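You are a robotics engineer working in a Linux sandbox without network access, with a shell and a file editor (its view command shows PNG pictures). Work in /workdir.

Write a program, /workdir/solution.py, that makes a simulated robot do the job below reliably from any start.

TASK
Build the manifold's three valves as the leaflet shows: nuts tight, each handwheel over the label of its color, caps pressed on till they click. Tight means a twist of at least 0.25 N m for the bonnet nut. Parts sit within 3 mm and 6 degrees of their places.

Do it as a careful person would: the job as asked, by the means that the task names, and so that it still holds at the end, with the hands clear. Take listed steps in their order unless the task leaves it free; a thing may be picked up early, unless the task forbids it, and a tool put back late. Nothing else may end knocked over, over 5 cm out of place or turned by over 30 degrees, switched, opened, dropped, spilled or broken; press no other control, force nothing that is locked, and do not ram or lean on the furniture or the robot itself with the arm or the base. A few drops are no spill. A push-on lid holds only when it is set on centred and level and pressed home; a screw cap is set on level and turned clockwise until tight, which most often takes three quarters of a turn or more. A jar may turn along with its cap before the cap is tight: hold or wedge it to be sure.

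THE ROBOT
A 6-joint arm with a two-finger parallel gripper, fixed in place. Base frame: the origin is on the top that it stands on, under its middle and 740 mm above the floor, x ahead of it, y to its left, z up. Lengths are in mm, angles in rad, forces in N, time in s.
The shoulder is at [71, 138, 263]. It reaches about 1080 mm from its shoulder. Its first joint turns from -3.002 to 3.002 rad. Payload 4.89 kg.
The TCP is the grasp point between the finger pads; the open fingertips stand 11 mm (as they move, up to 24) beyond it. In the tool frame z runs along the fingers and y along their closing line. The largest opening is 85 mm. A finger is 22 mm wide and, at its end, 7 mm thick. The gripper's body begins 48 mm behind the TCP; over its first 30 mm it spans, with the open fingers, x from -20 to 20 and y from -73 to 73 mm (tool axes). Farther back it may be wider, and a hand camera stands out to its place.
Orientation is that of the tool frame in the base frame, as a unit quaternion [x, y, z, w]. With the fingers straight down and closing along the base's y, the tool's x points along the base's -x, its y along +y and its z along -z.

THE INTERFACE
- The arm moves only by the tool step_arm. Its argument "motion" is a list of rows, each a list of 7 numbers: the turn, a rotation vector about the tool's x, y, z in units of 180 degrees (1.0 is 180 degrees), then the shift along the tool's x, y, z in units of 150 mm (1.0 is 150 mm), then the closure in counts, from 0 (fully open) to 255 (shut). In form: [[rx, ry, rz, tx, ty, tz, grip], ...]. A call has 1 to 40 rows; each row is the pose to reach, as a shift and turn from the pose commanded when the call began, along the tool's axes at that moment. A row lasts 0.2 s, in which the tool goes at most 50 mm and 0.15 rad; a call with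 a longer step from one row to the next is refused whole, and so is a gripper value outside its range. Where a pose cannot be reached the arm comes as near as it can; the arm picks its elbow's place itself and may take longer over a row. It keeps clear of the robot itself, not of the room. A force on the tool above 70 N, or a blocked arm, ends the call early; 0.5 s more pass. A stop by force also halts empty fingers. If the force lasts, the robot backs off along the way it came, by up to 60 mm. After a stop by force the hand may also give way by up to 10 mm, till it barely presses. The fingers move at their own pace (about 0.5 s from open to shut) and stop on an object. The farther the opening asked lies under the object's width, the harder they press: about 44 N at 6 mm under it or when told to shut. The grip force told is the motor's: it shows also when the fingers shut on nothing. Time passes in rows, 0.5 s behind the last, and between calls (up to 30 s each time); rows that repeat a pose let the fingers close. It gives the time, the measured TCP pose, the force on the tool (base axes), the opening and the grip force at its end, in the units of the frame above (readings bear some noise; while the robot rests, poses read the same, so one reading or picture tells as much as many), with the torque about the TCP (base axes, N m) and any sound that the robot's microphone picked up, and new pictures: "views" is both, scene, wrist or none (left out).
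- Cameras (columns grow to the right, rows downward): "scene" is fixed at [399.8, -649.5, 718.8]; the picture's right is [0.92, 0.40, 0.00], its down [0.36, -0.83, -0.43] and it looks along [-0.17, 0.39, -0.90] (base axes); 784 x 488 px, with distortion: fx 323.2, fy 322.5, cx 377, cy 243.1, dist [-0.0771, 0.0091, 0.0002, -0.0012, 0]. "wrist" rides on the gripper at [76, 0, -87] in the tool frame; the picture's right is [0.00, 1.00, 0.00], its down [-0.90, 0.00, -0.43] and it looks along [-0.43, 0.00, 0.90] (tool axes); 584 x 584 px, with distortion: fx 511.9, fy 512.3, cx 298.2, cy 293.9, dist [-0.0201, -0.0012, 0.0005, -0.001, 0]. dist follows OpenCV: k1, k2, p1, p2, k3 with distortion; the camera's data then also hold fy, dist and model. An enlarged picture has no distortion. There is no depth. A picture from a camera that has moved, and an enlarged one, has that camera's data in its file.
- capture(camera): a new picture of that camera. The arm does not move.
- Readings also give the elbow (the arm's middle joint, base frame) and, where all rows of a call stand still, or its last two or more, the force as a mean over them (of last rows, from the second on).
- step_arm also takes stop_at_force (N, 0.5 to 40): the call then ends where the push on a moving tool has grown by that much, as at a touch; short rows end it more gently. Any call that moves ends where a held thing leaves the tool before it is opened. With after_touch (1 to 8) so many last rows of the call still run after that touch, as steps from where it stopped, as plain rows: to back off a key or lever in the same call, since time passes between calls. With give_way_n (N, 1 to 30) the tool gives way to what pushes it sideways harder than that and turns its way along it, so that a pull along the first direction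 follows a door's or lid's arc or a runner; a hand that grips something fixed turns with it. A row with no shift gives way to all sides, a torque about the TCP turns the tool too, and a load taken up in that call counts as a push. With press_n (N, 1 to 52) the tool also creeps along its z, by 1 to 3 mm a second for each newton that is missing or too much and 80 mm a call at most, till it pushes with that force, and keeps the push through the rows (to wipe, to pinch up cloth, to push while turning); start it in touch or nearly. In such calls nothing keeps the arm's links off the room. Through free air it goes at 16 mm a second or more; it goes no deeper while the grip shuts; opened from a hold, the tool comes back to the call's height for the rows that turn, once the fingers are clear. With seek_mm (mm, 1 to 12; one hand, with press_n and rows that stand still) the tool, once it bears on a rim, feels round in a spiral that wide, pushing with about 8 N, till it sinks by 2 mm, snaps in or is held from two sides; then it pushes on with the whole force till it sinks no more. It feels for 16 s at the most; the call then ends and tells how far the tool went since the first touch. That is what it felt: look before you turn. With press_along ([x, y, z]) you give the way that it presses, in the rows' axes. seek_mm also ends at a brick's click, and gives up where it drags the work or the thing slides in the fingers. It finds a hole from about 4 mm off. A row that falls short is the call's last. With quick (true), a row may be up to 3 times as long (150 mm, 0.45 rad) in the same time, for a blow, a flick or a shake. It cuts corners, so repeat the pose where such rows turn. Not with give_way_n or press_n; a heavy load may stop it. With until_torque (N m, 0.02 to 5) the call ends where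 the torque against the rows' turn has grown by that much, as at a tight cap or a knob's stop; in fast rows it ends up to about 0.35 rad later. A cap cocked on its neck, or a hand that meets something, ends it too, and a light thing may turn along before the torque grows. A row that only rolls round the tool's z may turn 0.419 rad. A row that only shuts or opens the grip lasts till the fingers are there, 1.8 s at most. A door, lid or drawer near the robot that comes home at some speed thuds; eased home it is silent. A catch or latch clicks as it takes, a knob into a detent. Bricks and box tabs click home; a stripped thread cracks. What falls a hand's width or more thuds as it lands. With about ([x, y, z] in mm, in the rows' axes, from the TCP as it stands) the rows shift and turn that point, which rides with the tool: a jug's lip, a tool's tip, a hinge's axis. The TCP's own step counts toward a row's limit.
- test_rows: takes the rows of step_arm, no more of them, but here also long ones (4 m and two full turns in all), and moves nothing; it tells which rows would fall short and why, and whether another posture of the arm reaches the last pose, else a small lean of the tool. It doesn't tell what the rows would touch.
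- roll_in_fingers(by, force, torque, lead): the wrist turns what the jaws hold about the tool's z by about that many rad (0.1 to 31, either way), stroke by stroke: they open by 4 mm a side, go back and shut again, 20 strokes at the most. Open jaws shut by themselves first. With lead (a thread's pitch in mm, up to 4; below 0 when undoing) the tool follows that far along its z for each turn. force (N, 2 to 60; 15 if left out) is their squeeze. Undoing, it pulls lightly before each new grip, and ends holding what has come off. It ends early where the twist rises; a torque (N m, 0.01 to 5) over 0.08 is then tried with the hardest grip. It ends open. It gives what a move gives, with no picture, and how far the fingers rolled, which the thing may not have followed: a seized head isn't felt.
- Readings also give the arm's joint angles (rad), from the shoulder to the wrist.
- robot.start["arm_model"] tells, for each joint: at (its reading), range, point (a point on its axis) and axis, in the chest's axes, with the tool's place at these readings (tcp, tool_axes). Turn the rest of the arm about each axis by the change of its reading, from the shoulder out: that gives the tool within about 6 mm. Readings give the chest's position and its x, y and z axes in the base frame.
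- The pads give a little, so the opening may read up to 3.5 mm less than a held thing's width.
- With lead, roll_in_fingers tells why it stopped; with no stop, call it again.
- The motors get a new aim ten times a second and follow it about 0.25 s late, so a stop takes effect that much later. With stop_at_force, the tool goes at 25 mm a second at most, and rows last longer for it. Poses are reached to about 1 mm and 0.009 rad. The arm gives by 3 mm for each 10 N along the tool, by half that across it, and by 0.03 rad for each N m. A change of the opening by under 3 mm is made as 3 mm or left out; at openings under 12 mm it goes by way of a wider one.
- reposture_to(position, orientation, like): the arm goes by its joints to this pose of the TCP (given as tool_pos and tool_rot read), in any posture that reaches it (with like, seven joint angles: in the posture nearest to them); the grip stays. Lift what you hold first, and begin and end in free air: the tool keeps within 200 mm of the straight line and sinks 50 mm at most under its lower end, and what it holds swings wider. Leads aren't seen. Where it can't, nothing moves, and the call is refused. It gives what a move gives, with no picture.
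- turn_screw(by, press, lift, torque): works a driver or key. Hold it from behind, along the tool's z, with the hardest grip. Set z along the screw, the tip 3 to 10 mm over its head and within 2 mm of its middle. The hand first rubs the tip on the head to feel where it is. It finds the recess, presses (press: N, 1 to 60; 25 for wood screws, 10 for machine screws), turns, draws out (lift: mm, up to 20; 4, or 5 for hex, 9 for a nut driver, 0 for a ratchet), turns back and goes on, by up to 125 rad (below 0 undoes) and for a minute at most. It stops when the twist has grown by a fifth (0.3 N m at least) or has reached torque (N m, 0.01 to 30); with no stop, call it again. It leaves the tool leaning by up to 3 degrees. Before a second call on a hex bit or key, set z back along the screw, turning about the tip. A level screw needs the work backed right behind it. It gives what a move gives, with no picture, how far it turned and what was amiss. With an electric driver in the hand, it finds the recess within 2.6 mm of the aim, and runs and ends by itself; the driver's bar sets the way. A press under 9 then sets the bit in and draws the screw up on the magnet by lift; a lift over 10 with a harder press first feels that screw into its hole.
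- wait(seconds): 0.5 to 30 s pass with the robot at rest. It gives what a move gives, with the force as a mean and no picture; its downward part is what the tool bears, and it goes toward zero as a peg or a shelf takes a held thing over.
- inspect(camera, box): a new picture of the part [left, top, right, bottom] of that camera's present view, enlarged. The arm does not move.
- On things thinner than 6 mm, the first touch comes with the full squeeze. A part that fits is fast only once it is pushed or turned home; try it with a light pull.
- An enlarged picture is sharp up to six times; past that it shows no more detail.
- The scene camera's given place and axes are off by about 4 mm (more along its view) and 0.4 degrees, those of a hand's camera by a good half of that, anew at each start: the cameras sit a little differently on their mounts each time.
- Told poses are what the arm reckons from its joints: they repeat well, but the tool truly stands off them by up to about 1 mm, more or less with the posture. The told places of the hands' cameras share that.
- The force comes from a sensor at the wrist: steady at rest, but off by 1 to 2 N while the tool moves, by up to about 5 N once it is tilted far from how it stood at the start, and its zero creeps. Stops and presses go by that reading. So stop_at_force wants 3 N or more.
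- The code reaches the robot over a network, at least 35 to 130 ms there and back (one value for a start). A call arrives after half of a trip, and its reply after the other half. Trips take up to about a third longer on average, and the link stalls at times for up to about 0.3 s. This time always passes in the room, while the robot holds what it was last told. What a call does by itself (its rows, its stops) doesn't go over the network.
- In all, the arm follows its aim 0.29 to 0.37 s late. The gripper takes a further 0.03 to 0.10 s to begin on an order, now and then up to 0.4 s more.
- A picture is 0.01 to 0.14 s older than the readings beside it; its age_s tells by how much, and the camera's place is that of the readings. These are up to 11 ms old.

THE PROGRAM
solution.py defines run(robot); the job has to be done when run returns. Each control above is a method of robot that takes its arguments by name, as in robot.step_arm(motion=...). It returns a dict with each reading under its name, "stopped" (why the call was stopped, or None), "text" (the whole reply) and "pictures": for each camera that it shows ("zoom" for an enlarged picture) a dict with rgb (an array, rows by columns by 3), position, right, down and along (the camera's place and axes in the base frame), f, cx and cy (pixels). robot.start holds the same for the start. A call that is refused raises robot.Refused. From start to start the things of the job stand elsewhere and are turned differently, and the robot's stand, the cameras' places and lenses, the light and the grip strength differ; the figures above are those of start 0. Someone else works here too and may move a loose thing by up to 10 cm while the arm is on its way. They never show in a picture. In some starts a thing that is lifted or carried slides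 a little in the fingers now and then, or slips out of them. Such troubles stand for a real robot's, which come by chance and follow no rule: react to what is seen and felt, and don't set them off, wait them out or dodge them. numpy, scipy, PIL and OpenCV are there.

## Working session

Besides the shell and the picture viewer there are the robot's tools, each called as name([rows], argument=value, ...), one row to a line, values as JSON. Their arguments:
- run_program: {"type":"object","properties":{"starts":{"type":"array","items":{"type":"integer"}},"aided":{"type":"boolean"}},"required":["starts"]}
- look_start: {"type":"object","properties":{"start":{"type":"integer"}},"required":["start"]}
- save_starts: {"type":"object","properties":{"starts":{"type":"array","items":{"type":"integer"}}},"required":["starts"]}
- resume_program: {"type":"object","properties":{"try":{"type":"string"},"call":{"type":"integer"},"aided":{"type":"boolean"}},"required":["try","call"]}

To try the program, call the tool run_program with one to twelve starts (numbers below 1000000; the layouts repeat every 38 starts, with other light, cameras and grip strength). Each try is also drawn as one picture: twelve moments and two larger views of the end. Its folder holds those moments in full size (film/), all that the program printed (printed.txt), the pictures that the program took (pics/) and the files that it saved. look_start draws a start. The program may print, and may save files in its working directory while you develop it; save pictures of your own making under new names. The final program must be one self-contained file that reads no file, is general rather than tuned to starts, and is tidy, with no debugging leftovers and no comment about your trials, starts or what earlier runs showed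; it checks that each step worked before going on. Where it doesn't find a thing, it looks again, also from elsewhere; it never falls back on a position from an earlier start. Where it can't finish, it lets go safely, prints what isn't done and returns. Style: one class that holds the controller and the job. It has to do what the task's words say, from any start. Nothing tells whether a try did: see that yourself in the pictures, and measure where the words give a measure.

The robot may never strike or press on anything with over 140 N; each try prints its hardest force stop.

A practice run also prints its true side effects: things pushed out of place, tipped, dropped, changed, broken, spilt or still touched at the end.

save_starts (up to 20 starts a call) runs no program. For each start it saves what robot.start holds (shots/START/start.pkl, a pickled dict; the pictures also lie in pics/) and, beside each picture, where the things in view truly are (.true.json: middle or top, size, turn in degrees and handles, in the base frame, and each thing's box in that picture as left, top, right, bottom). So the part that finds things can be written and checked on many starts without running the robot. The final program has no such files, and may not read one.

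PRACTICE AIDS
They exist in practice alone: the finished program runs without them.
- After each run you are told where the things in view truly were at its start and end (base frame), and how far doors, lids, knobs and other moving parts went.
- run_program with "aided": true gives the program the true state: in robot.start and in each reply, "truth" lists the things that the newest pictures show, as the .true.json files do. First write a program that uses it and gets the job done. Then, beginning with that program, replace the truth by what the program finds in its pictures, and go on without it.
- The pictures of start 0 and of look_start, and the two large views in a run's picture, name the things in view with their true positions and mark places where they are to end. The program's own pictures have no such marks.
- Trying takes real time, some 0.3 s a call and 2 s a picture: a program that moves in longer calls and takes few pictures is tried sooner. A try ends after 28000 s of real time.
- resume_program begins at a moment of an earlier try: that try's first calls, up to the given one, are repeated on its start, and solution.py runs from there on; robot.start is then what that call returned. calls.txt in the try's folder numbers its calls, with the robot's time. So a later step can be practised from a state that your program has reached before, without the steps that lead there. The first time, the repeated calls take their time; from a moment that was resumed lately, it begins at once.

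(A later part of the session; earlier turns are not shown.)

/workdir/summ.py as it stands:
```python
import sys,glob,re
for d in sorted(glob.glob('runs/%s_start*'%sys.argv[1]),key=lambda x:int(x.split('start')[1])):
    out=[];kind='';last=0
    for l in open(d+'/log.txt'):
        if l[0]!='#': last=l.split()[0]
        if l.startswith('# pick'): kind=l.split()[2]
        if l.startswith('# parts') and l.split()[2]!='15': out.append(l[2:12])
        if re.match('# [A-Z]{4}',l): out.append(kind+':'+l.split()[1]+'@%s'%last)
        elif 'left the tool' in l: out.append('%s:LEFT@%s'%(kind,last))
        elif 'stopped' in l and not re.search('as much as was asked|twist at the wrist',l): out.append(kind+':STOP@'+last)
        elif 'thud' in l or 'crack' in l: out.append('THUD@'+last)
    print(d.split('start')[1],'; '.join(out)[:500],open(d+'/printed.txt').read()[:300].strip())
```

run_program(starts=[17,14,25,6,21,1,9,3])

```text
start 17: the program ran to its end; ended at 1331 s after 527 calls; force stops 0; side effects: none; picture: runs/038_start17/film.png
truly, at the start (base frame, mm): valve cartridge middle [119.0, -652.0, 32.0], turned 80.0 degrees; chrome cover middle [-193.0, -497.0, 11.0], turned 10.0 degrees; blue handwheel middle [229.0, -347.0, 8.0], turned -119.0 degrees; valve cartridge middle [366.0, -471.0, 32.0], turned -113.0 degrees; chrome cover middle [-229.0, -409.0, 11.0], turned -27.0 degrees; red handwheel middle [-98.0, -404.0, 8.0], turned 141.0 degrees; valve cartridge middle [420.0, -503.0, 32.0], turned 4.0 degrees; chrome cover middle [85.0, -251.0, 11.0], turned -104.0 degrees; green handwheel middle [-23.0, -281.0, 8.0], turned 22.0 degrees; bonnet nut middle [295.0, -456.0, 8.0], turned 150.0 degrees; stem cap middle [159.0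, -706.0, 8.0], turned 10.0 degrees; bonnet nut middle [434.0, -816.0, 8.0], turned -125.0 degrees; stem cap middle [87.0, -547.0, 8.0], turned -100.0 degrees; bonnet nut middle [381.0, -701.0, 8.0], turned -179.0 degrees; stem cap middle [71.0, -604.0, 8.0], turned 126.0 degrees
truly, at the end (base frame, mm): chrome cover middle [92.0, -445.0, 85.0], turned -86.0 degrees; blue handwheel middle [226.0, -579.0, 114.0], turned -122.0 degrees; chrome cover middle [160.0, -513.0, 85.0], turned -2.0 degrees; red handwheel middle [160.0, -513.0, 114.0], turned 101.0 degrees; valve cartridge middle [92.0, -445.0, 98.0], turned -36.0 degrees; chrome cover middle [227.0, -579.0, 85.0], turned -103.0 degrees; green handwheel middle [93.0, -445.0, 114.0], turned -20.0 degrees; stem cap middle [92.0, -445.0, 130.0], turned 10.0 degrees; stem cap middle [227.0, -579.0, 130.0], turned 149.0 degrees; stem cap middle [159.0, -513.0, 130.0], turned 126.0 degrees; leaflet middle [-31.0, -703.0, 133.0], turned 135.0 degrees; cartridge holder middle [283.0, -693.0, 9.0], turned 135.0 degrees

start 14: the program ran to its end; ended at 991 s after 413 calls; force stops 0; side effects: none; picture: runs/038_start14/film.png
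truly, at the start (base frame, mm): valve cartridge middle [565.0, -439.0, 32.0], turned 176.0 degrees; chrome cover middle [407.0, -422.0, 11.0], turned -164.0 degrees; blue handwheel middle [166.0, -298.0, 8.0], turned 169.0 degrees; valve cartridge middle [848.0, -380.0, 32.0], turned 27.0 degrees; chrome cover middle [344.0, -128.0, 11.0], turned -97.0 degrees; red handwheel middle [144.0, -540.0, 8.0], turned 75.0 degrees; valve cartridge middle [603.0, -62.0, 32.0], turned 15.0 degrees; chrome cover middle [197.0, -447.0, 11.0], turned -102.0 degrees; green handwheel middle [255.0, -365.0, 8.0], turned 12.0 degrees; bonnet nut middle [758.0, -479.0, 8.0], turned 109.0 degrees; stem cap middle [487.0, -421.0, 8.0], turned -76.0 degrees; bonnet nut middle [884.0, -293.0, 8.0], turned -139.0 degrees; stem cap middle [243.0, -286.0, 8.0], turned -32.0 degrees; bonnet nut middle [665.0, -126.0, 8.0], turned -76.0 degrees; stem cap middle [324.0, -401.0, 8.0], turned 47.0 degrees; leaflet middle [475.0, -569.0, 133.0], turned 180.0 degrees
truly, at the end (base frame, mm): chrome cover middle [570.0, -300.0, 85.0], turned -141.0 degrees; blue handwheel middle [570.0, -300.0, 114.0], turned -123.0 degrees; valve cartridge middle [380.0, -300.0, 98.0], turned -4.0 degrees; chrome cover middle [475.0, -301.0, 85.0], turned -93.0 degrees; red handwheel middle [475.0, -300.0, 114.0], turned 119.0 degrees; chrome cover middle [381.0, -300.0, 85.0], turned -71.0 degrees; green handwheel middle [380.0, -300.0, 114.0], turned 30.0 degrees; stem cap middle [570.0, -300.0, 130.0], turned -66.0 degrees; stem cap middle [380.0, -300.0, 130.0], turned -32.0 degrees; stem cap middle [475.0, -300.0, 130.0], turned 67.0 degrees; leaflet middle [475.0, -569.0, 133.0], turned 180.0 degrees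; cartridge holder middle [690.0, -340.0, 9.0], turned 180.0 degrees

start 25: the program ran to its end; ended at 1136 s after 468 calls; force stops 0; side effects: none; picture: runs/038_start25/film.png
truly, at the start (base frame, mm): valve cartridge middle [114.0, -681.0, 32.0], turned 70.0 degrees; chrome cover middle [5.0, -436.0, 11.0], turned -17.0 degrees; blue handwheel middle [-106.0, -399.0, 8.0], turned 133.0 degrees; valve cartridge middle [241.0, -561.0, 32.0], turned 20.0 degrees; chrome cover middle [-72.0, -489.0, 11.0], turned 64.0 degrees; red handwheel middle [-272.0, -518.0, 8.0], turned 96.0 degrees; valve cartridge middle [393.0, -757.0, 32.0], turned -4.0 degrees; chrome cover middle [173.0, -389.0, 11.0], turned -82.0 degrees; green handwheel middle [45.0, -352.0, 8.0], turned 146.0 degrees; bonnet nut middle [486.0, -822.0, 8.0], turned 144.0 degrees; stem cap middle [149.0, -719.0, 8.0], turned 24.0 degrees; bonnet nut middle [347.0, -487.0, 8.0], turned 53.0 degrees; stem cap middle [357.0, -663.0, 8.0], turned -72.0 degrees; bonnet nut middle [319.0, -546.0, 8.0], turned 134.0 degrees; stem cap middle [240.0, -453.0, 8.0], turned -92.0 degrees; leaflet middle [-29.0, -752.0, 133.0], turned 138.0 degrees
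truly, at the end (base frame, mm): chrome cover middle [159.0, -584.0, 85.0], turned -16.0 degrees; blue handwheel middle [227.0, -650.0, 114.0], turned 109.0 degrees; chrome cover middle [92.0, -517.0, 85.0], turned 65.0 degrees; red handwheel middle [160.0, -583.0, 114.0], turned -11.0 degrees; valve cartridge middle [92.0, -516.0, 98.0], turned -33.0 degrees; chrome cover middle [226.0, -651.0, 85.0], turned -33.0 degrees; green handwheel middle [92.0, -517.0, 114.0], turned 120.0 degrees; stem cap middle [227.0, -650.0, 130.0], turned 24.0 degrees; stem cap middle [92.0, -516.0, 130.0], turned -92.0 degrees; stem cap middle [160.0, -583.0, 130.0], turned -150.0 degrees; leaflet middle [-29.0, -752.0, 133.0], turned 138.0 degrees; cartridge holder middle [283.0, -764.0, 9.0], turned 135.0 degrees

start 6: the program ran to its end; ended at 1158 s after 478 calls; force stops 0; side effects: none; picture: runs/038_start6/film.png
truly, at the start (base frame, mm): valve cartridge middle [192.0, -925.0, 32.0], turned -36.0 degrees; chrome cover middle [-4.0, -324.0, 11.0], turned 22.0 degrees; blue handwheel middle [12.0, -568.0, 8.0], turned 44.0 degrees; valve cartridge middle [106.0, -648.0, 32.0], turned 100.0 degrees; chrome cover middle [213.0, -292.0, 11.0], turned -163.0 degrees; red handwheel middle [-218.0, -534.0, 8.0], turned 53.0 degrees; valve cartridge middle [348.0, -865.0, 32.0], turned -32.0 degrees; chrome cover middle [-74.0, -425.0, 11.0], turned -174.0 degrees; green handwheel middle [-169.0, -447.0, 8.0], turned 59.0 degrees; bonnet nut middle [306.0, -381.0, 8.0], turned -12.0 degrees; stem cap middle [68.0, -309.0, 8.0], turned 91.0 degrees; bonnet nut middle [417.0, -553.0, 8.0], turned 171.0 degrees; stem cap middle [437.0, -626.0, 8.0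], turned 105.0 degrees; bonnet nut middle [284.0, -542.0, 8.0], turned 58.0 degrees; stem cap middle [187.0, -465.0, 8.0], turned 147.0 degrees
truly, at the end (base frame, mm): chrome cover middle [56.0, -481.0, 85.0], turned -29.0 degrees; blue handwheel middle [191.0, -615.0, 114.0], turned 11.0 degrees; chrome cover middle [191.0, -614.0, 85.0], turned -161.0 degrees; red handwheel middle [124.0, -549.0, 114.0], turned -91.0 degrees; valve cartridge middle [57.0, -481.0, 98.0], turned -51.0 degrees; green handwheel middle [56.0, -481.0, 114.0], turned 39.0 degrees; stem cap middle [124.0, -548.0, 130.0], turned 91.0 degrees; stem cap middle [57.0, -481.0, 130.0], turned 60.0 degrees; stem cap middle [191.0, -615.0, 130.0], turned 148.0 degrees; leaflet middle [-27.0, -749.0, 133.0], turned 133.0 degrees; cartridge holder middle [247.0, -728.0, 9.0], turned 135.0 degrees

start 21: the program ran to its end; ended at 1437 s after 598 calls; force stops 0; side effects: none; picture: runs/038_start21/film.png
truly, at the start (base frame, mm): valve cartridge middle [196.0, -357.0, 32.0], turned 60.0 degrees; chrome cover middle [13.0, -256.0, 11.0], turned -74.0 degrees; blue handwheel middle [-308.0, -466.0, 8.0], turned 97.0 degrees; valve cartridge middle [325.0, -440.0, 32.0], turned -49.0 degrees; chrome cover middle [-39.0, -332.0, 11.0], turned -64.0 degrees; red handwheel middle [-217.0, -397.0, 8.0], turned 138.0 degrees; valve cartridge middle [173.0, -682.0, 32.0], turned -23.0 degrees; chrome cover middle [-103.0, -397.0, 11.0], turned -47.0 degrees; green handwheel middle [-134.0, -301.0, 8.0], turned 143.0 degrees; bonnet nut middle [405.0, -706.0, 8.0], turned 150.0 degrees; stem cap middle [222.0, -397.0, 8.0], turned -27.0 degrees; bonnet nut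 middle [2.0, -594.0, 8.0], turned -50.0 degrees; stem cap middle [364.0, -657.0, 8.0], turned -46.0 degrees; bonnet nut middle [310.0, -828.0, 8.0], turned -13.0 degrees; stem cap middle [-29.0, -549.0, 8.0], turned 64.0 degrees; cartridge holder middle [212.0, -693.0, 9.0], turned 135.0 degrees
truly, at the end (base frame, mm): chrome cover middle [21.0, -446.0, 85.0], turned -117.0 degrees; blue handwheel middle [156.0, -580.0, 114.0], turned -10.0 degrees; valve cartridge middle [21.0, -445.0, 98.0], turned -89.0 degrees; chrome cover middle [155.0, -579.0, 85.0], turned -145.0 degrees; red handwheel middle [88.0, -513.0, 114.0], turned 61.0 degrees; green handwheel middle [21.0, -445.0, 114.0], turned 61.0 degrees; stem cap middle [88.0, -512.0, 130.0], turned -47.0 degrees; stem cap middle [21.0, -445.0, 130.0], turned -20.0 degrees; stem cap middle [156.0, -580.0, 130.0], turned 64.0 degrees; leaflet middle [-99.0, -700.0, 133.0], turned 135.0 degrees; cartridge holder middle [213.0, -693.0, 9.0], turned 135.0 degrees

start 1: the program ran to its end; ended at 1186 s after 512 calls; force stops 0; side effects: none; picture: runs/038_start1/film.png
truly, at the start (base frame, mm): valve cartridge middle [392.0, -895.0, 32.0], turned 63.0 degrees; chrome cover middle [325.0, -357.0, 11.0], turned 128.0 degrees; blue handwheel middle [64.0, -414.0, 8.0], turned 44.0 degrees; valve cartridge middle [376.0, -759.0, 32.0], turned 48.0 degrees; chrome cover middle [26.0, -528.0, 11.0], turned -147.0 degrees; red handwheel middle [-239.0, -526.0, 8.0], turned -105.0 degrees; valve cartridge middle [459.0, -508.0, 32.0], turned 153.0 degrees; chrome cover middle [7.0, -349.0, 11.0], turned 62.0 degrees; green handwheel middle [163.0, -270.0, 8.0], turned -137.0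 degrees; bonnet nut middle [119.0, -641.0, 8.0], turned -33.0 degrees; stem cap middle [177.0, -675.0, 8.0], turned -177.0 degrees; bonnet nut middle [490.0, -728.0, 8.0], turned -38.0 degrees; stem cap middle [262.0, -407.0, 8.0], turned 150.0 degrees; bonnet nut middle [499.0, -830.0, 8.0], turned 20.0 degrees; stem cap middle [235.0, -459.0, 8.0], turned 177.0 degrees
truly, at the end (base frame, mm): valve cartridge middle [127.0, -481.0, 98.0], turned 98.0 degrees; blue handwheel middle [262.0, -615.0, 114.0], turned 30.0 degrees; chrome cover middle [261.0, -615.0, 85.0], turned 143.0 degrees; red handwheel middle [194.0, -548.0, 114.0], turned 180.0 degrees; chrome cover middle [128.0, -481.0, 85.0], turned 61.0 degrees; green handwheel middle [127.0, -481.0, 114.0], turned -130.0 degrees; stem cap middle [261.0, -615.0, 130.0], turned -177.0 degrees; stem cap middle [127.0, -481.0, 130.0], turned 142.0 degrees; stem cap middle [194.0, -548.0, 130.0], turned 177.0 degrees; leaflet middle [18.0, -743.0, 133.0], turned 135.0 degrees; cartridge holder middle [318.0, -728.0, 9.0], turned 135.0 degrees

start 9: the program ran to its end; ended at 1054 s after 448 calls; force stops 0; side effects: none; picture: runs/038_start9/film.png
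truly, at the start (base frame, mm): valve cartridge middle [92.0, -590.0, 32.0], turned -88.0 degrees; chrome cover middle [337.0, -539.0, 11.0], turned -50.0 degrees; blue handwheel middle [-62.0, -471.0, 8.0], turned -61.0 degrees; valve cartridge middle [345.0, -802.0, 32.0], turned -136.0 degrees; chrome cover middle [318.0, -384.0, 11.0], turned -105.0 degrees; red handwheel middle [-217.0, -410.0, 8.0], turned 118.0 degrees; valve cartridge middle [430.0, -522.0, 32.0], turned 180.0 degrees; chrome cover middle [277.0, -470.0, 11.0], turned -114.0 degrees; green handwheel middle [35.0, -306.0, 8.0], turned -50.0 degrees; bonnet nut middle [522.0, -673.0, 8.0], turned -89.0 degrees; stem cap middle [365.0, -464.0, 8.0], turned -79.0 degrees; bonnet nut middle [377.0, -599.0, 8.0], turned 161.0 degrees; stem cap middle [158.0, -351.0, 8.0], turned -26.0 degrees; bonnet nut middle [376.0, -862.0, 8.0], turned 126.0 degrees; stem cap middle [397.0, -732.0, 8.0], turned 100.0 degrees
truly, at the end (base frame, mm): chrome cover middle [262.0, -616.0, 85.0], turned -31.0 degrees; blue handwheel middle [262.0, -615.0, 114.0], turned -62.0 degrees; valve cartridge middle [127.0, -481.0, 98.0], turned -156.0 degrees; chrome cover middle [127.0, -481.0, 85.0], turned -125.0 degrees; red handwheel middle [195.0, -548.0, 114.0], turned 102.0 degrees; chrome cover middle [194.0, -549.0, 85.0], turned -110.0 degrees; green handwheel middle [127.0, -481.0, 114.0], turned -50.0 degrees; stem cap middle [195.0, -548.0, 130.0], turned -99.0 degrees; stem cap middle [127.0, -481.0, 130.0], turned -26.0 degrees; stem cap middle [262.0, -615.0, 130.0], turned 82.0 degrees; leaflet middle [44.0, -754.0, 133.0], turned 132.0 degrees; cartridge holder middle [318.0, -728.0, 9.0], turned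 135.0 degrees

start 3: the program ran to its end; ended at 1192 s after 493 calls; force stops 0; side effects: none; picture: runs/038_start3/film.png
truly, at the start (base frame, mm): valve cartridge middle [202.0, -419.0, 32.0], turned 140.0 degrees; chrome cover middle [-16.0, -503.0, 11.0], turned -166.0 degrees; blue handwheel middle [-82.0, -345.0, 8.0], turned 149.0 degrees; valve cartridge middle [165.0, -644.0, 32.0], turned -119.0 degrees; chrome cover middle [58.0, -304.0, 11.0], turned 144.0 degrees; red handwheel middle [-240.0, -404.0, 8.0], turned -127.0 degrees; valve cartridge middle [298.0, -813.0, 32.0], turned -112.0 degrees; chrome cover middle [-97.0, -438.0, 11.0], turned -44.0 degrees; green handwheel middle [-5.0, -394.0, 8.0], turned 166.0 degrees; bonnet nut middle [483.0, -641.0, 8.0], turned -40.0 degrees; stem cap middle [375.0, -502.0, 8.0], turned -114.0 degrees; bonnet nut middle [348.0, -550.0, 8.0], turned -50.0 degrees; stem cap middle [71.0, -623.0, 8.0], turned -47.0 degrees; bonnet nut middle [381.0, -723.0, 8.0], turned 86.0 degrees; stem cap middle [344.0, -450.0, 8.0], turned -32.0 degrees
truly, at the end (base frame, mm): chrome cover middle [226.0, -580.0, 85.0], turned -165.0 degrees; blue handwheel middle [227.0, -579.0, 114.0], turned 149.0 degrees; chrome cover middle [159.0, -513.0, 85.0], turned 145.0 degrees; red handwheel middle [159.0, -513.0, 114.0], turned -150.0 degrees; valve cartridge middle [92.0, -445.0, 98.0], turned -132.0 degrees; chrome cover middle [92.0, -445.0, 85.0], turned -63.0 degrees; green handwheel middle [92.0, -445.0, 114.0], turned 58.0 degrees; stem cap middle [92.0, -445.0, 130.0], turned -142.0 degrees; stem cap middle [227.0, -579.0, 130.0], turned 14.0 degrees; stem cap middle [160.0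, -512.0, 130.0], turned -53.0 degrees; leaflet middle [-31.0, -703.0, 133.0], turned 135.0 degrees; cartridge holder middle [283.0, -693.0, 9.0], turned 135.0 degrees
```

```bash
cd /workdir && python3 summ.py 038 && for d in runs/038_start*; do echo $d; cat $d/printed.txt | head -5; done; cp -r src src_v5
```

```text
1 cartridge:LEFT@132; cartridge:DROPPED@132; cartridge:SETDOWN@143; nut:LEFT@213; nut:RETRY@213; nut:DROPPED@213; wheel:SLID@353; wheel:RETRY@353; wheel:SETDOWN@353; wheel:SETDOWN@391 
3 cover:SETDOWN@279; wheel:SETDOWN@319; wheel:SETDOWN@359; wheel:SLID@363 
6 cover:SETDOWN@288; wheel:SETDOWN@377 
9 wheel:SETDOWN@318; wheel:LEFT@357; wheel:RETRY@357; wheel:DROPPED@357 
14  
17 cover:NOWAY@254; cover:SETDOWN@265; cover:NOWAY@300; cover:SETDOWN@323; wheel:SETDOWN@380; wheel:SETDOWN@418 
21 cartridge:SLID@115; cover:SETDOWN@308; cover:BLOCKED@323; cover:MOVED@327; wheel:SETDOWN@358; wheel:SETDOWN@397; wheel:SETDOWN@437; cap:RETRY@522; cap:RETRY@525; cap:SETDOWN@525; cap:SETDOWN@542; cap:SLID@545; cap:SETDOWN@545; cap:SETDOWN@563 
25 nut:LEFT@212; nut:DROPPED@212; cover:SLID@254; wheel:SETDOWN@308; wheel:SETDOWN@345 
runs/038_start1
runs/038_start14
runs/038_start17
runs/038_start21
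runs/038_start25
runs/038_start3
runs/038_start6
runs/038_start9
```

View /workdir/runs/038_start17/film.png

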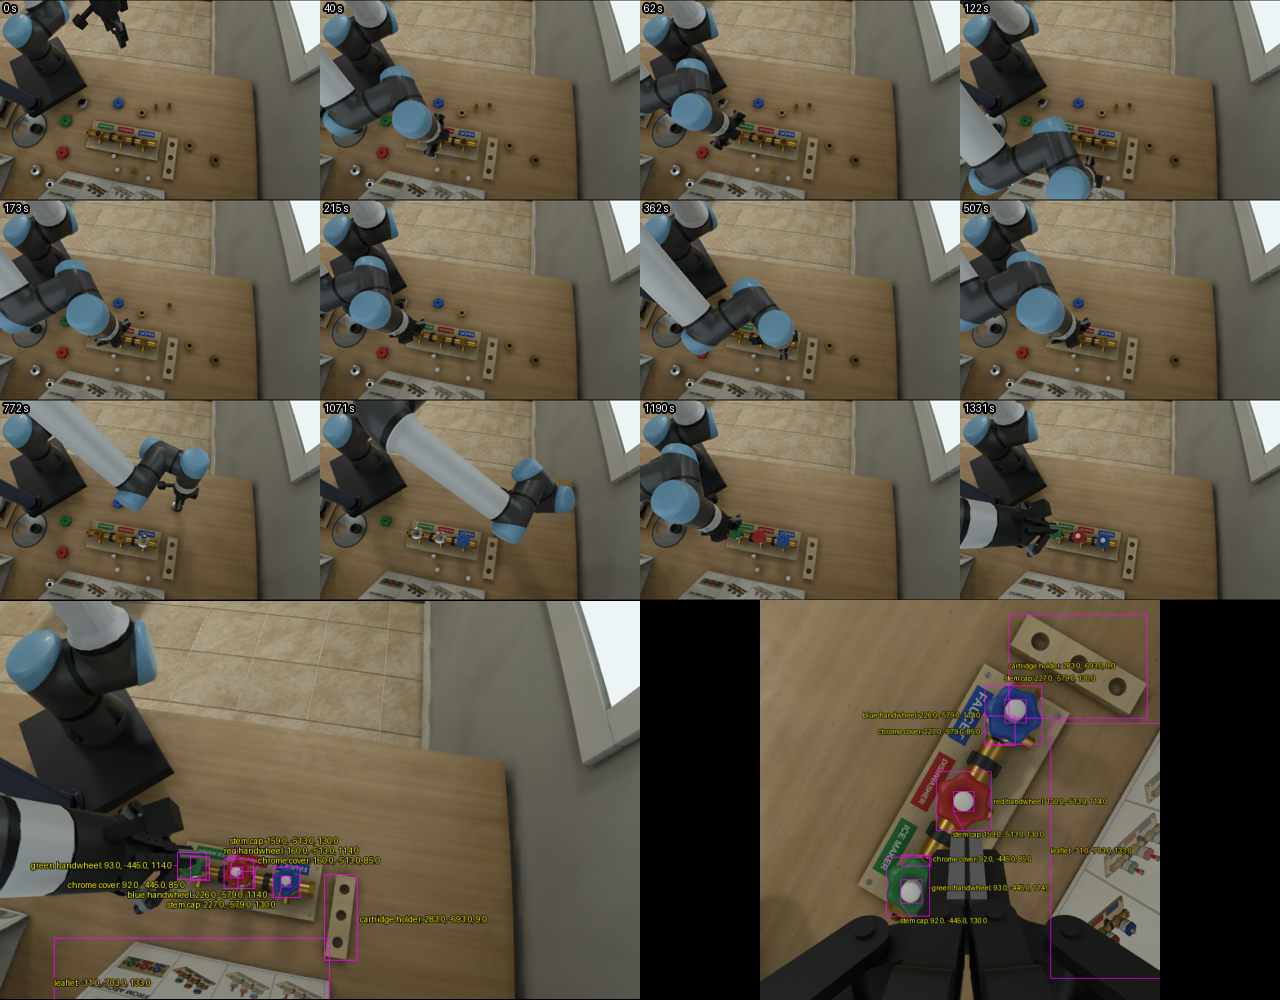

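```bash
cd /workdir && cat src/c_cam.py src/d_fit.py
```

```text
    # ------------------------------------------------------------------ pictures

    def told_place(self, picture):
        axes = np.stack([picture[name] for name in ("right", "down", "along")], -1)
        return self.make_pose(picture["position"], Rotation.from_matrix(axes).as_matrix())

    def shot(self, picture, camera="wrist"):
        """A picture with its camera model. The wrist camera is placed from the tool, as calibrated."""
        lens = np.array([[picture["f"], 0, picture["cx"]], [0, picture.get("fy", picture["f"]), picture["cy"]],
                         [0, 0, 1.0]])
        shot = Record(camera=camera, pose=self.told_place(picture), lens=lens, rgb=picture["rgb"].astype(np.float32),
                      dist=np.array(picture.get("dist", np.zeros(5)), float), tones=None, fingers=None, edges={},
                      opening=self.reading["width"])
        if camera == "wrist":
            shot.tool = self.make_pose(self.reading["tool_pos"], shot.pose[:3, :3] @ self.mount[:3, :3].T)
            shot.pose = shot.tool @ self.camera
        return shot

    def view(self):
        """The wrist camera's picture from where the arm stands."""
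        picture = self.reading.get("pictures", {}).get("wrist")
        if picture is None:
            picture = self.robot.capture(camera="wrist")["pictures"]["wrist"]
        return self.shot(picture)

    def lens_now(self):
        """The wrist camera's model where the arm stands."""
        model = self.shot(self.robot.start["pictures"]["wrist"])
        model.pose = self.pose @ self.camera
        return model

    def close_up(self, point, radius):
        """An enlarged wrist picture of a ball round that point."""
        model = self.lens_now()
        size = model.rgb.shape[0]
        half = np.clip(radius * model.lens[0, 0] / np.linalg.norm(point - model.pose[:3, 3]), 49, size / 2)
        u, v = np.clip(self.project(model, point), half, size - half)
        box = [int(u - half), int(v - half), int(u + half), int(v + half)]
        return self.shot(self.robot.inspect(camera="wrist", box=box)["pictures"]["zoom"])

    @staticmethod
    def project(shot, points):
        local = (np.asarray(points, float) - shot.pose[:3, 3]) @ shot.pose[:3, :3]
        x, y = np.moveaxis(local[..., :2] / np.maximum(local[..., 2:], 1.0), -1, 0)
        k1, k2, p1, p2, k3 = shot.dist
        r2 = np.minimum(x * x + y * y, 3.0)
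        gain = 1 + r2 * (k1 + r2 * (k2 + r2 * k3))
        x, y = x * gain + 2 * p1 * x * y + p2 * (r2 + 2 * x * x), y * gain + p1 * (r2 + 2 * y * y) + 2 * p2 * x * y
        return np.stack([x, y], -1) * np.diag(shot.lens)[:2] + shot.lens[:2, 2]

    @staticmethod
    def at_height(shot, pixels, height):
        flat = cv2.undistortPoints(np.asarray(pixels, float).reshape(-1, 1, 2), shot.lens, shot.dist)[:, 0]
        rays = np.c_[flat, np.ones(len(flat))] @ shot.pose[:3, :3].T
        return shot.pose[:3, 3] + rays * (height - shot.pose[2, 3]) / np.minimum(rays[:, 2:], -0.05)

    def lookup(self, shot, image, points):
        """The image's values where the points show; NaN outside the picture."""
        pixels = self.project(shot, points).astype(np.float32)
        flat = pixels.reshape(-1, 2)
        grid = np.resize(flat, (len(flat) // 1000 + 1, 1000, 2))
        values = cv2.remap(image, grid, None, cv2.INTER_LINEAR, borderValue=(np.nan,) * 4)
        return values.reshape(-1, *image.shape[2:])[:len(flat)].reshape(pixels.shape[:-1] + image.shape[2:])

    def tones(self, shot):
        """Per-pixel likeness (0 to 1) to the materials on the bench, judged against the bench's wood."""
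        if shot.tones is None:
            level = np.log(cv2.GaussianBlur(shot.rgb, (0, 0), 0.8) + 5.0)
            warm, cool = level[..., 0] - level[..., 1], level[..., 2] - level[..., 1]
            woody = (warm > 0.03) & (warm < 0.55) & (cool < -0.1) & (cool > -0.75) & (level[..., 1] > 3.2)
            if woody.mean() > 0.25 or shot.camera not in self.wood:
                self.wood[shot.camera] = [np.median(channel[woody]) for channel in (warm, cool, level[..., 1])]
            warm, cool, light = [a - b for a, b in zip((warm, cool, level[..., 1]), self.wood[shot.camera])]
            ramp = self.ramp
            shot.tones = {
                "red": ramp(warm, 0.3, 0.5) * ramp(cool, -0.1, 0.1),
                "green": ramp(-warm, 0.5, 0.7) * ramp(-cool, -0.55, -0.35),
                "blue": ramp(cool, 0.6, 0.8) * ramp(-warm, 0.45, 0.6),
                "brass": ramp(-cool, 0.15, 0.35) * ramp(warm, -0.25, -0.15),
                "grey": ramp(cool - warm, 0.2, 0.4) * ramp(-warm, -0.05, 0.05) * ramp(warm, -0.6, -0.45)
                * ramp(-cool, -0.85, -0.7),
            }
            shot.warm, shot.cool, shot.light = warm, cool, light
        return shot.tones

    @staticmethod
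    def ramp(values, low, high):
        return np.clip((values - low) / (high - low), 0, 1).astype(np.float32)

    # ------------------------------------------------------------------ finding the manifold

    def label_blobs(self, shot):
        blobs = []
        for colour in COLOURS:
            mask = cv2.morphologyEx((self.tones(shot)[colour] > 0.5).astype(np.uint8), cv2.MORPH_CLOSE, np.ones((3, 3)))
            for contour in cv2.findContours(mask, cv2.RETR_EXTERNAL, cv2.CHAIN_APPROX_SIMPLE)[0]:
                if len(contour) >= 4:
                    points = self.at_height(shot, contour[:, 0], LABEL_Z)[:, :2]
                    centre, size, _ = cv2.minAreaRect(points.astype(np.float32))
                    if 22 < max(size) < 100 and 5 < min(size) < 42:
                        blobs.append(np.array(centre))
        return blobs

    def match_manifold(self, shot):
        """The best row of three labels with a brass pipe behind it: (score, frame, colours)."""
        tones = self.tones(shot)
        patch = np.array(list(product(np.linspace(-32, 32, 9), (-9, 9), [LABEL_Z]))) + [0, LABEL_Y, 0]
        labels = np.array([patch + [x, 0, 0] for x in (-PITCH, 0, PITCH)])
        pipe = np.array(list(product(np.linspace(-130, 130, 27), (-6, 0, 6), [45])))
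        best = (0.0, None, None)
        for a, b in permutations(self.label_blobs(shot), 2):
            length = np.linalg.norm(b - a)
            for first, second in ((-1, 1), (-1, 0), (0, 1)):
                if abs(length - (second - first) * PITCH) > 22:
                    continue
                frame = self.make_pose([0, 0, 0], self.turn("z", np.arctan2(*(b - a)[::-1])))
                frame[:2, 3] = (a + b) / 2 - self.apply(frame, [(first + second) * PITCH / 2, LABEL_Y, 0])[:2]
                seen = {colour: np.nan_to_num(self.lookup(shot, tones[colour], self.apply(frame, labels))).mean(1)
                        for colour in COLOURS}
                brass = np.nan_to_num(self.lookup(shot, tones["brass"], self.apply(frame, pipe))).mean()
                for order in permutations(COLOURS):
                    score = np.mean([seen[colour][i] for i, colour in enumerate(order)]) * min(1.0, brass / 0.6)
                    if score > best[0]:
                        best = (score, frame, order)
        return best

    def sight_gap(self, eyes, point, ignore):
        """How closely the lines of sight from the eyes to the point pass anything that stands on the bench."""
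        rays = eyes - point
        lengths = np.linalg.norm(rays, axis=1)[:, None]
        shares = np.minimum(np.geomspace(20, 600, 16) / lengths, 1)
        line = point + rays[:, None] * shares[..., None]
        return np.min([self.distance(line, block).min(1) for block in self.solids(ignore)], 0)

    def look_at(self, point, distance=500.0):
        """Takes a wrist picture that has the point near its middle; None if the arm can't get there."""
        plain = np.array(list(product(np.radians(np.arange(0, 360, 15)), np.radians([-12, 0, 12, 25, 45]), [0], [0], [0],
                                      (1.0, 0.85))))
        odd = self.random.uniform([0, -0.6, -0.8, -0.25, -0.3, 0.7], [2 * np.pi, 1.3, 0.8, 0.25, 0.05, 1.25], (2500, 6))
        yaw, lean, side, right, down, away = np.vstack([plain, odd]).T
        axes = self.tool_axes(yaw, lean) @ self.turn("x", side)
        sight = axes @ self.camera[:3, :3] @ np.c_[right, down, np.ones(len(yaw))][..., None]
        sight = sight[..., 0] / np.linalg.norm(sight, axis=1)
        eyes = point - sight * distance * away[:, None]
        postures = self.posture(self.make_pose(eyes - axes @ self.camera[:3, 3], axes), False)
        gaps = self.clearance(postures, self.opening)
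        hidden = np.clip(25 - self.sight_gap(eyes, point + 30 * UP, self.parts + self.valves), 0, 30)
        cost = (2 * (40 - gaps) + 4 * hidden + 160 * (1 + sight[:, 2]) + 60 * np.abs(1 - away) + 15 * np.abs(side)
                + 150 * np.hypot(right, down) + 0.03 * np.linalg.norm((postures - self.posture(self.pose)) * METRIC, axis=1))
        for index in [index for index in np.argsort(cost) if gaps[index] > 12][:4]:
            if self.travel(postures[index], views="wrist"):
                return self.view()
        return None

    def find_manifold(self):
        score, frame, _ = self.match_manifold(self.shot(self.robot.start["pictures"]["scene"], "scene"))
        hints = [frame[:3, 3]] if score > 0.25 else []
        facing = self.posture(self.pose)[0]
        sweep = sorted(np.radians(np.arange(-90, 91, 36)), key=lambda azimuth: abs(azimuth - facing))
        hints += [self.base + self.apply(self.make_pose([0, 0, 0], self.turn("z", a)), [480, 0, 0]) for a in sweep]
        for hint in hints:
            for _ in range(2):
                shot = self.look_at(hint)
                if shot is None:
                    break
                score, frame, colours = self.match_manifold(shot)
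                if score > 0.7:
                    self.set_manifold(frame, colours)
                    return shot
                if score < 0.25:
                    break
                hint = frame[:3, 3]
        raise RuntimeError("the manifold was not found")

    def set_manifold(self, frame, colours):
        self.frame = frame
        self.valves = [Record(colour=colour, neck=self.on_manifold(x, 0, NECK_TOP), outline=[(19, NECK_TOP)], done=[])
                       for x, colour in zip((-PITCH, 0, PITCH), colours)]

    # ------------------------------------------------------------------ fitting outlines to pictures

    @staticmethod
    def edges(shot, blur):
        """The picture's edges as a field of doubled angles; faint and strong edges count nearly alike."""
        if blur in shot.edges:
            return shot.edges[blur]
        level = np.log(cv2.GaussianBlur(shot.rgb, (0, 0), blur) + 10)
        dx, dy = (cv2.Sobel(level, cv2.CV_32F, *order) * blur / 8 for order in ((1, 0), (0, 1)))
        xx, yy, xy = ((a * b).sum(2) for a, b in ((dx, dx), (dy, dy), (dx, dy)))
        strength = np.sqrt(xx + yy) + 1e-6
        peak = cv2.dilate(strength, np.ones((2 * int(1.3 * blur + 0.5) + 1,) * 2))
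        shot.edges[blur] = np.stack([xx - yy, 2 * xy], -1) / (strength * (peak + 0.03))[..., None]
        return shot.edges[blur]

    def matcher(self, shot, lines, pose, blur):
        """A function that scores (up to 1) how well lines, [point, tangent] each, show at poses near this one."""
        points = self.apply(pose, lines[:, 0])
        tangent = self.project(shot, points + lines[:, 1] @ pose[:3, :3].T) - self.project(shot, points)
        angle = 2 * np.arctan2(tangent[:, 1], tangent[:, 0])
        wanted = -np.stack([np.cos(angle), np.sin(angle)], -1)
        scale = shot.lens[0, 0] / np.linalg.norm(pose[:3, 3] - shot.pose[:3, 3])
        field = self.edges(shot, 0.9 * 1.4 ** max(0, round(np.log(blur * scale / 0.9) / np.log(1.4))))

        def score(poses):
            placed = lines[:, 0] @ np.swapaxes(poses[:, :3, :3], 1, 2) + poses[:, None, :3, 3]
            return np.nan_to_num(self.lookup(shot, field, placed) * wanted).sum(-1).mean(-1)

        return score

    @staticmethod
    def grid(spans, counts):
        return np.array(list(product(*[np.linspace(-span, span, count) for span, count in zip(spans, counts)])))

    def climb(self, score, start, steps, rounds=5):
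        """The nearby top of a function that scores many parameter sets at once: (parameters, score)."""
        best, pattern = np.array(start, float), self.grid(steps, [5 if len(steps) < 4 else 3] * len(steps))
        for shrink in 0.6 ** np.arange(rounds):
            scores = score(best + shrink * pattern)
            best = best + shrink * pattern[scores.argmax()]
        return best, scores.max()

    def ring_lines(self, radius, height, count):
        points = self.circle(radius, height, count)
        return np.stack([points, np.cross(UP, points) / radius], 1)

    # ------------------------------------------------------------------ necks and camera calibration

    def find_neck(self, shot, guess, doubt):
        """The middle of a neck's top ring as this one picture shows it, or None."""
        lines = np.vstack([self.ring_lines(radius, 0.0, 60) for radius in NECK_RINGS])
        score = self.matcher(shot, lines, self.make_pose(guess), 0.4)
        tried = guess + self.grid((11, 11, 0), (56, 56, 1))
        start = tried[score(self.make_pose(tried)).argmax()]
        score = self.matcher(shot, lines, self.make_pose(start), 0.2)
        sight = (start - shot.pose[:3, 3]) / np.linalg.norm(start - shot.pose[:3, 3])
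        axes = np.array([shot.pose[:3, 0], shot.pose[:3, 1], sight])
        shift, quality = self.climb(lambda shifts: score(self.make_pose(start + shifts @ axes)), [0, 0, 0], (0.5, 0.5, doubt), 7)
        return start + shift @ axes if quality > 0.4 else None

    def measure_necks(self):
        """Rolls the hand over each neck; the necks' seeming motion tells how the camera really sits."""
        shots = []
        plan = [(1, 210, -1.55), (1, 210, 1.55), (1, 120, 1.55), (1, 120, -1.55),
                (0, 120, -1.55), (0, 120, 1.55), (2, 120, 1.55), (2, 120, -1.55)]
        for below, height, roll in plan:
            postures = self.upright_postures([*self.valves[below].neck[:2], height], roll)
            posture = next((posture for posture in postures if self.travel(posture)), None)
            if posture is None:
                continue
            self.line(self.links(posture).pose, rest=1)
            for index, valve in enumerate(self.valves):
                if index == below or height > 200 and np.abs(self.project(self.lens_now(), valve.neck) - 292).max() < 262:
                    shots.append((index, self.close_up(valve.neck, 27)))
        for doubt in (3.0, 0.5):
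            sightings = []
            for index, shot in shots:
                shot.pose = shot.tool @ self.camera
                seen = self.find_neck(shot, self.valves[index].neck, doubt)
                if seen is not None:
                    sightings.append((index, shot.tool, self.apply(np.linalg.inv(shot.pose), seen)))
            self.calibrate(sightings)

    def upright_postures(self, position, roll):
        """Free postures with the fingers straight down at that point, nearest to that roll first."""
        poses = self.make_pose(position, self.tool_axes(np.radians(np.arange(0, 360, 20))))
        postures = self.posture(np.concatenate([poses, poses]), np.repeat([False, True], len(poses)))
        flipped, gaps = postures[:, 4] > np.pi / 2, self.clearance(postures, self.opening)
        turned = np.abs(np.angle(np.exp(1j * (postures[:, 5] + np.pi * flipped - roll))))
        return [postures[index] for index in np.argsort(turned + 0.8 * flipped) if gaps[index] > 8][:2]

    def calibrate(self, sightings):
        """Finds the camera's place on the hand and the necks' places that agree with all sightings."""
        if len(sightings) < 5 or len({index for index, _, _ in sightings}) < 3:
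            raise RuntimeError("the valves' necks could not be measured")
        guesses = np.array([[*valve.neck[:2], NECK_TOP] for valve in self.valves])

        def unpack(numbers):
            camera = self.mount @ self.make_pose(numbers[:3], Rotation.from_rotvec(numbers[3:6] / 300).as_matrix())
            return camera, guesses + np.c_[numbers[7:].reshape(3, 2), np.full(3, numbers[6])]

        def misfit(numbers):
            camera, necks = unpack(numbers)
            errors = [numbers[:7] / [2, 2, 4, 1.3, 1.3, 1.3, 0.5], (necks[0] + necks[2] - 2 * necks[1])[:2] / 0.3,
                      [(np.linalg.norm(necks[2] - necks[0]) - 2 * PITCH) / 0.15]]
            for index, tool, seen in sightings:
                local = self.apply(np.linalg.inv(tool @ camera), necks[index])
                errors.append((local[:2] * seen[2] / local[2] - seen[:2]) / 0.15)
                errors.append([(local[2] - seen[2]) / (0.015 * seen[2])])
            return np.concatenate(errors)

        result = least_squares(misfit, np.zeros(13), loss="soft_l1", f_scale=2.0)
        self.note("calibration", result.x, result.fun[7:])
        self.camera, necks = unpack(result.x)
        self.note("necks", necks)
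        along = necks[2] - necks[0]
        self.frame = self.make_pose([*necks[1, :2], 0.0], self.turn("z", np.arctan2(along[1], along[0])))
        for valve, neck in zip(self.valves, necks):
            valve.neck = neck
```

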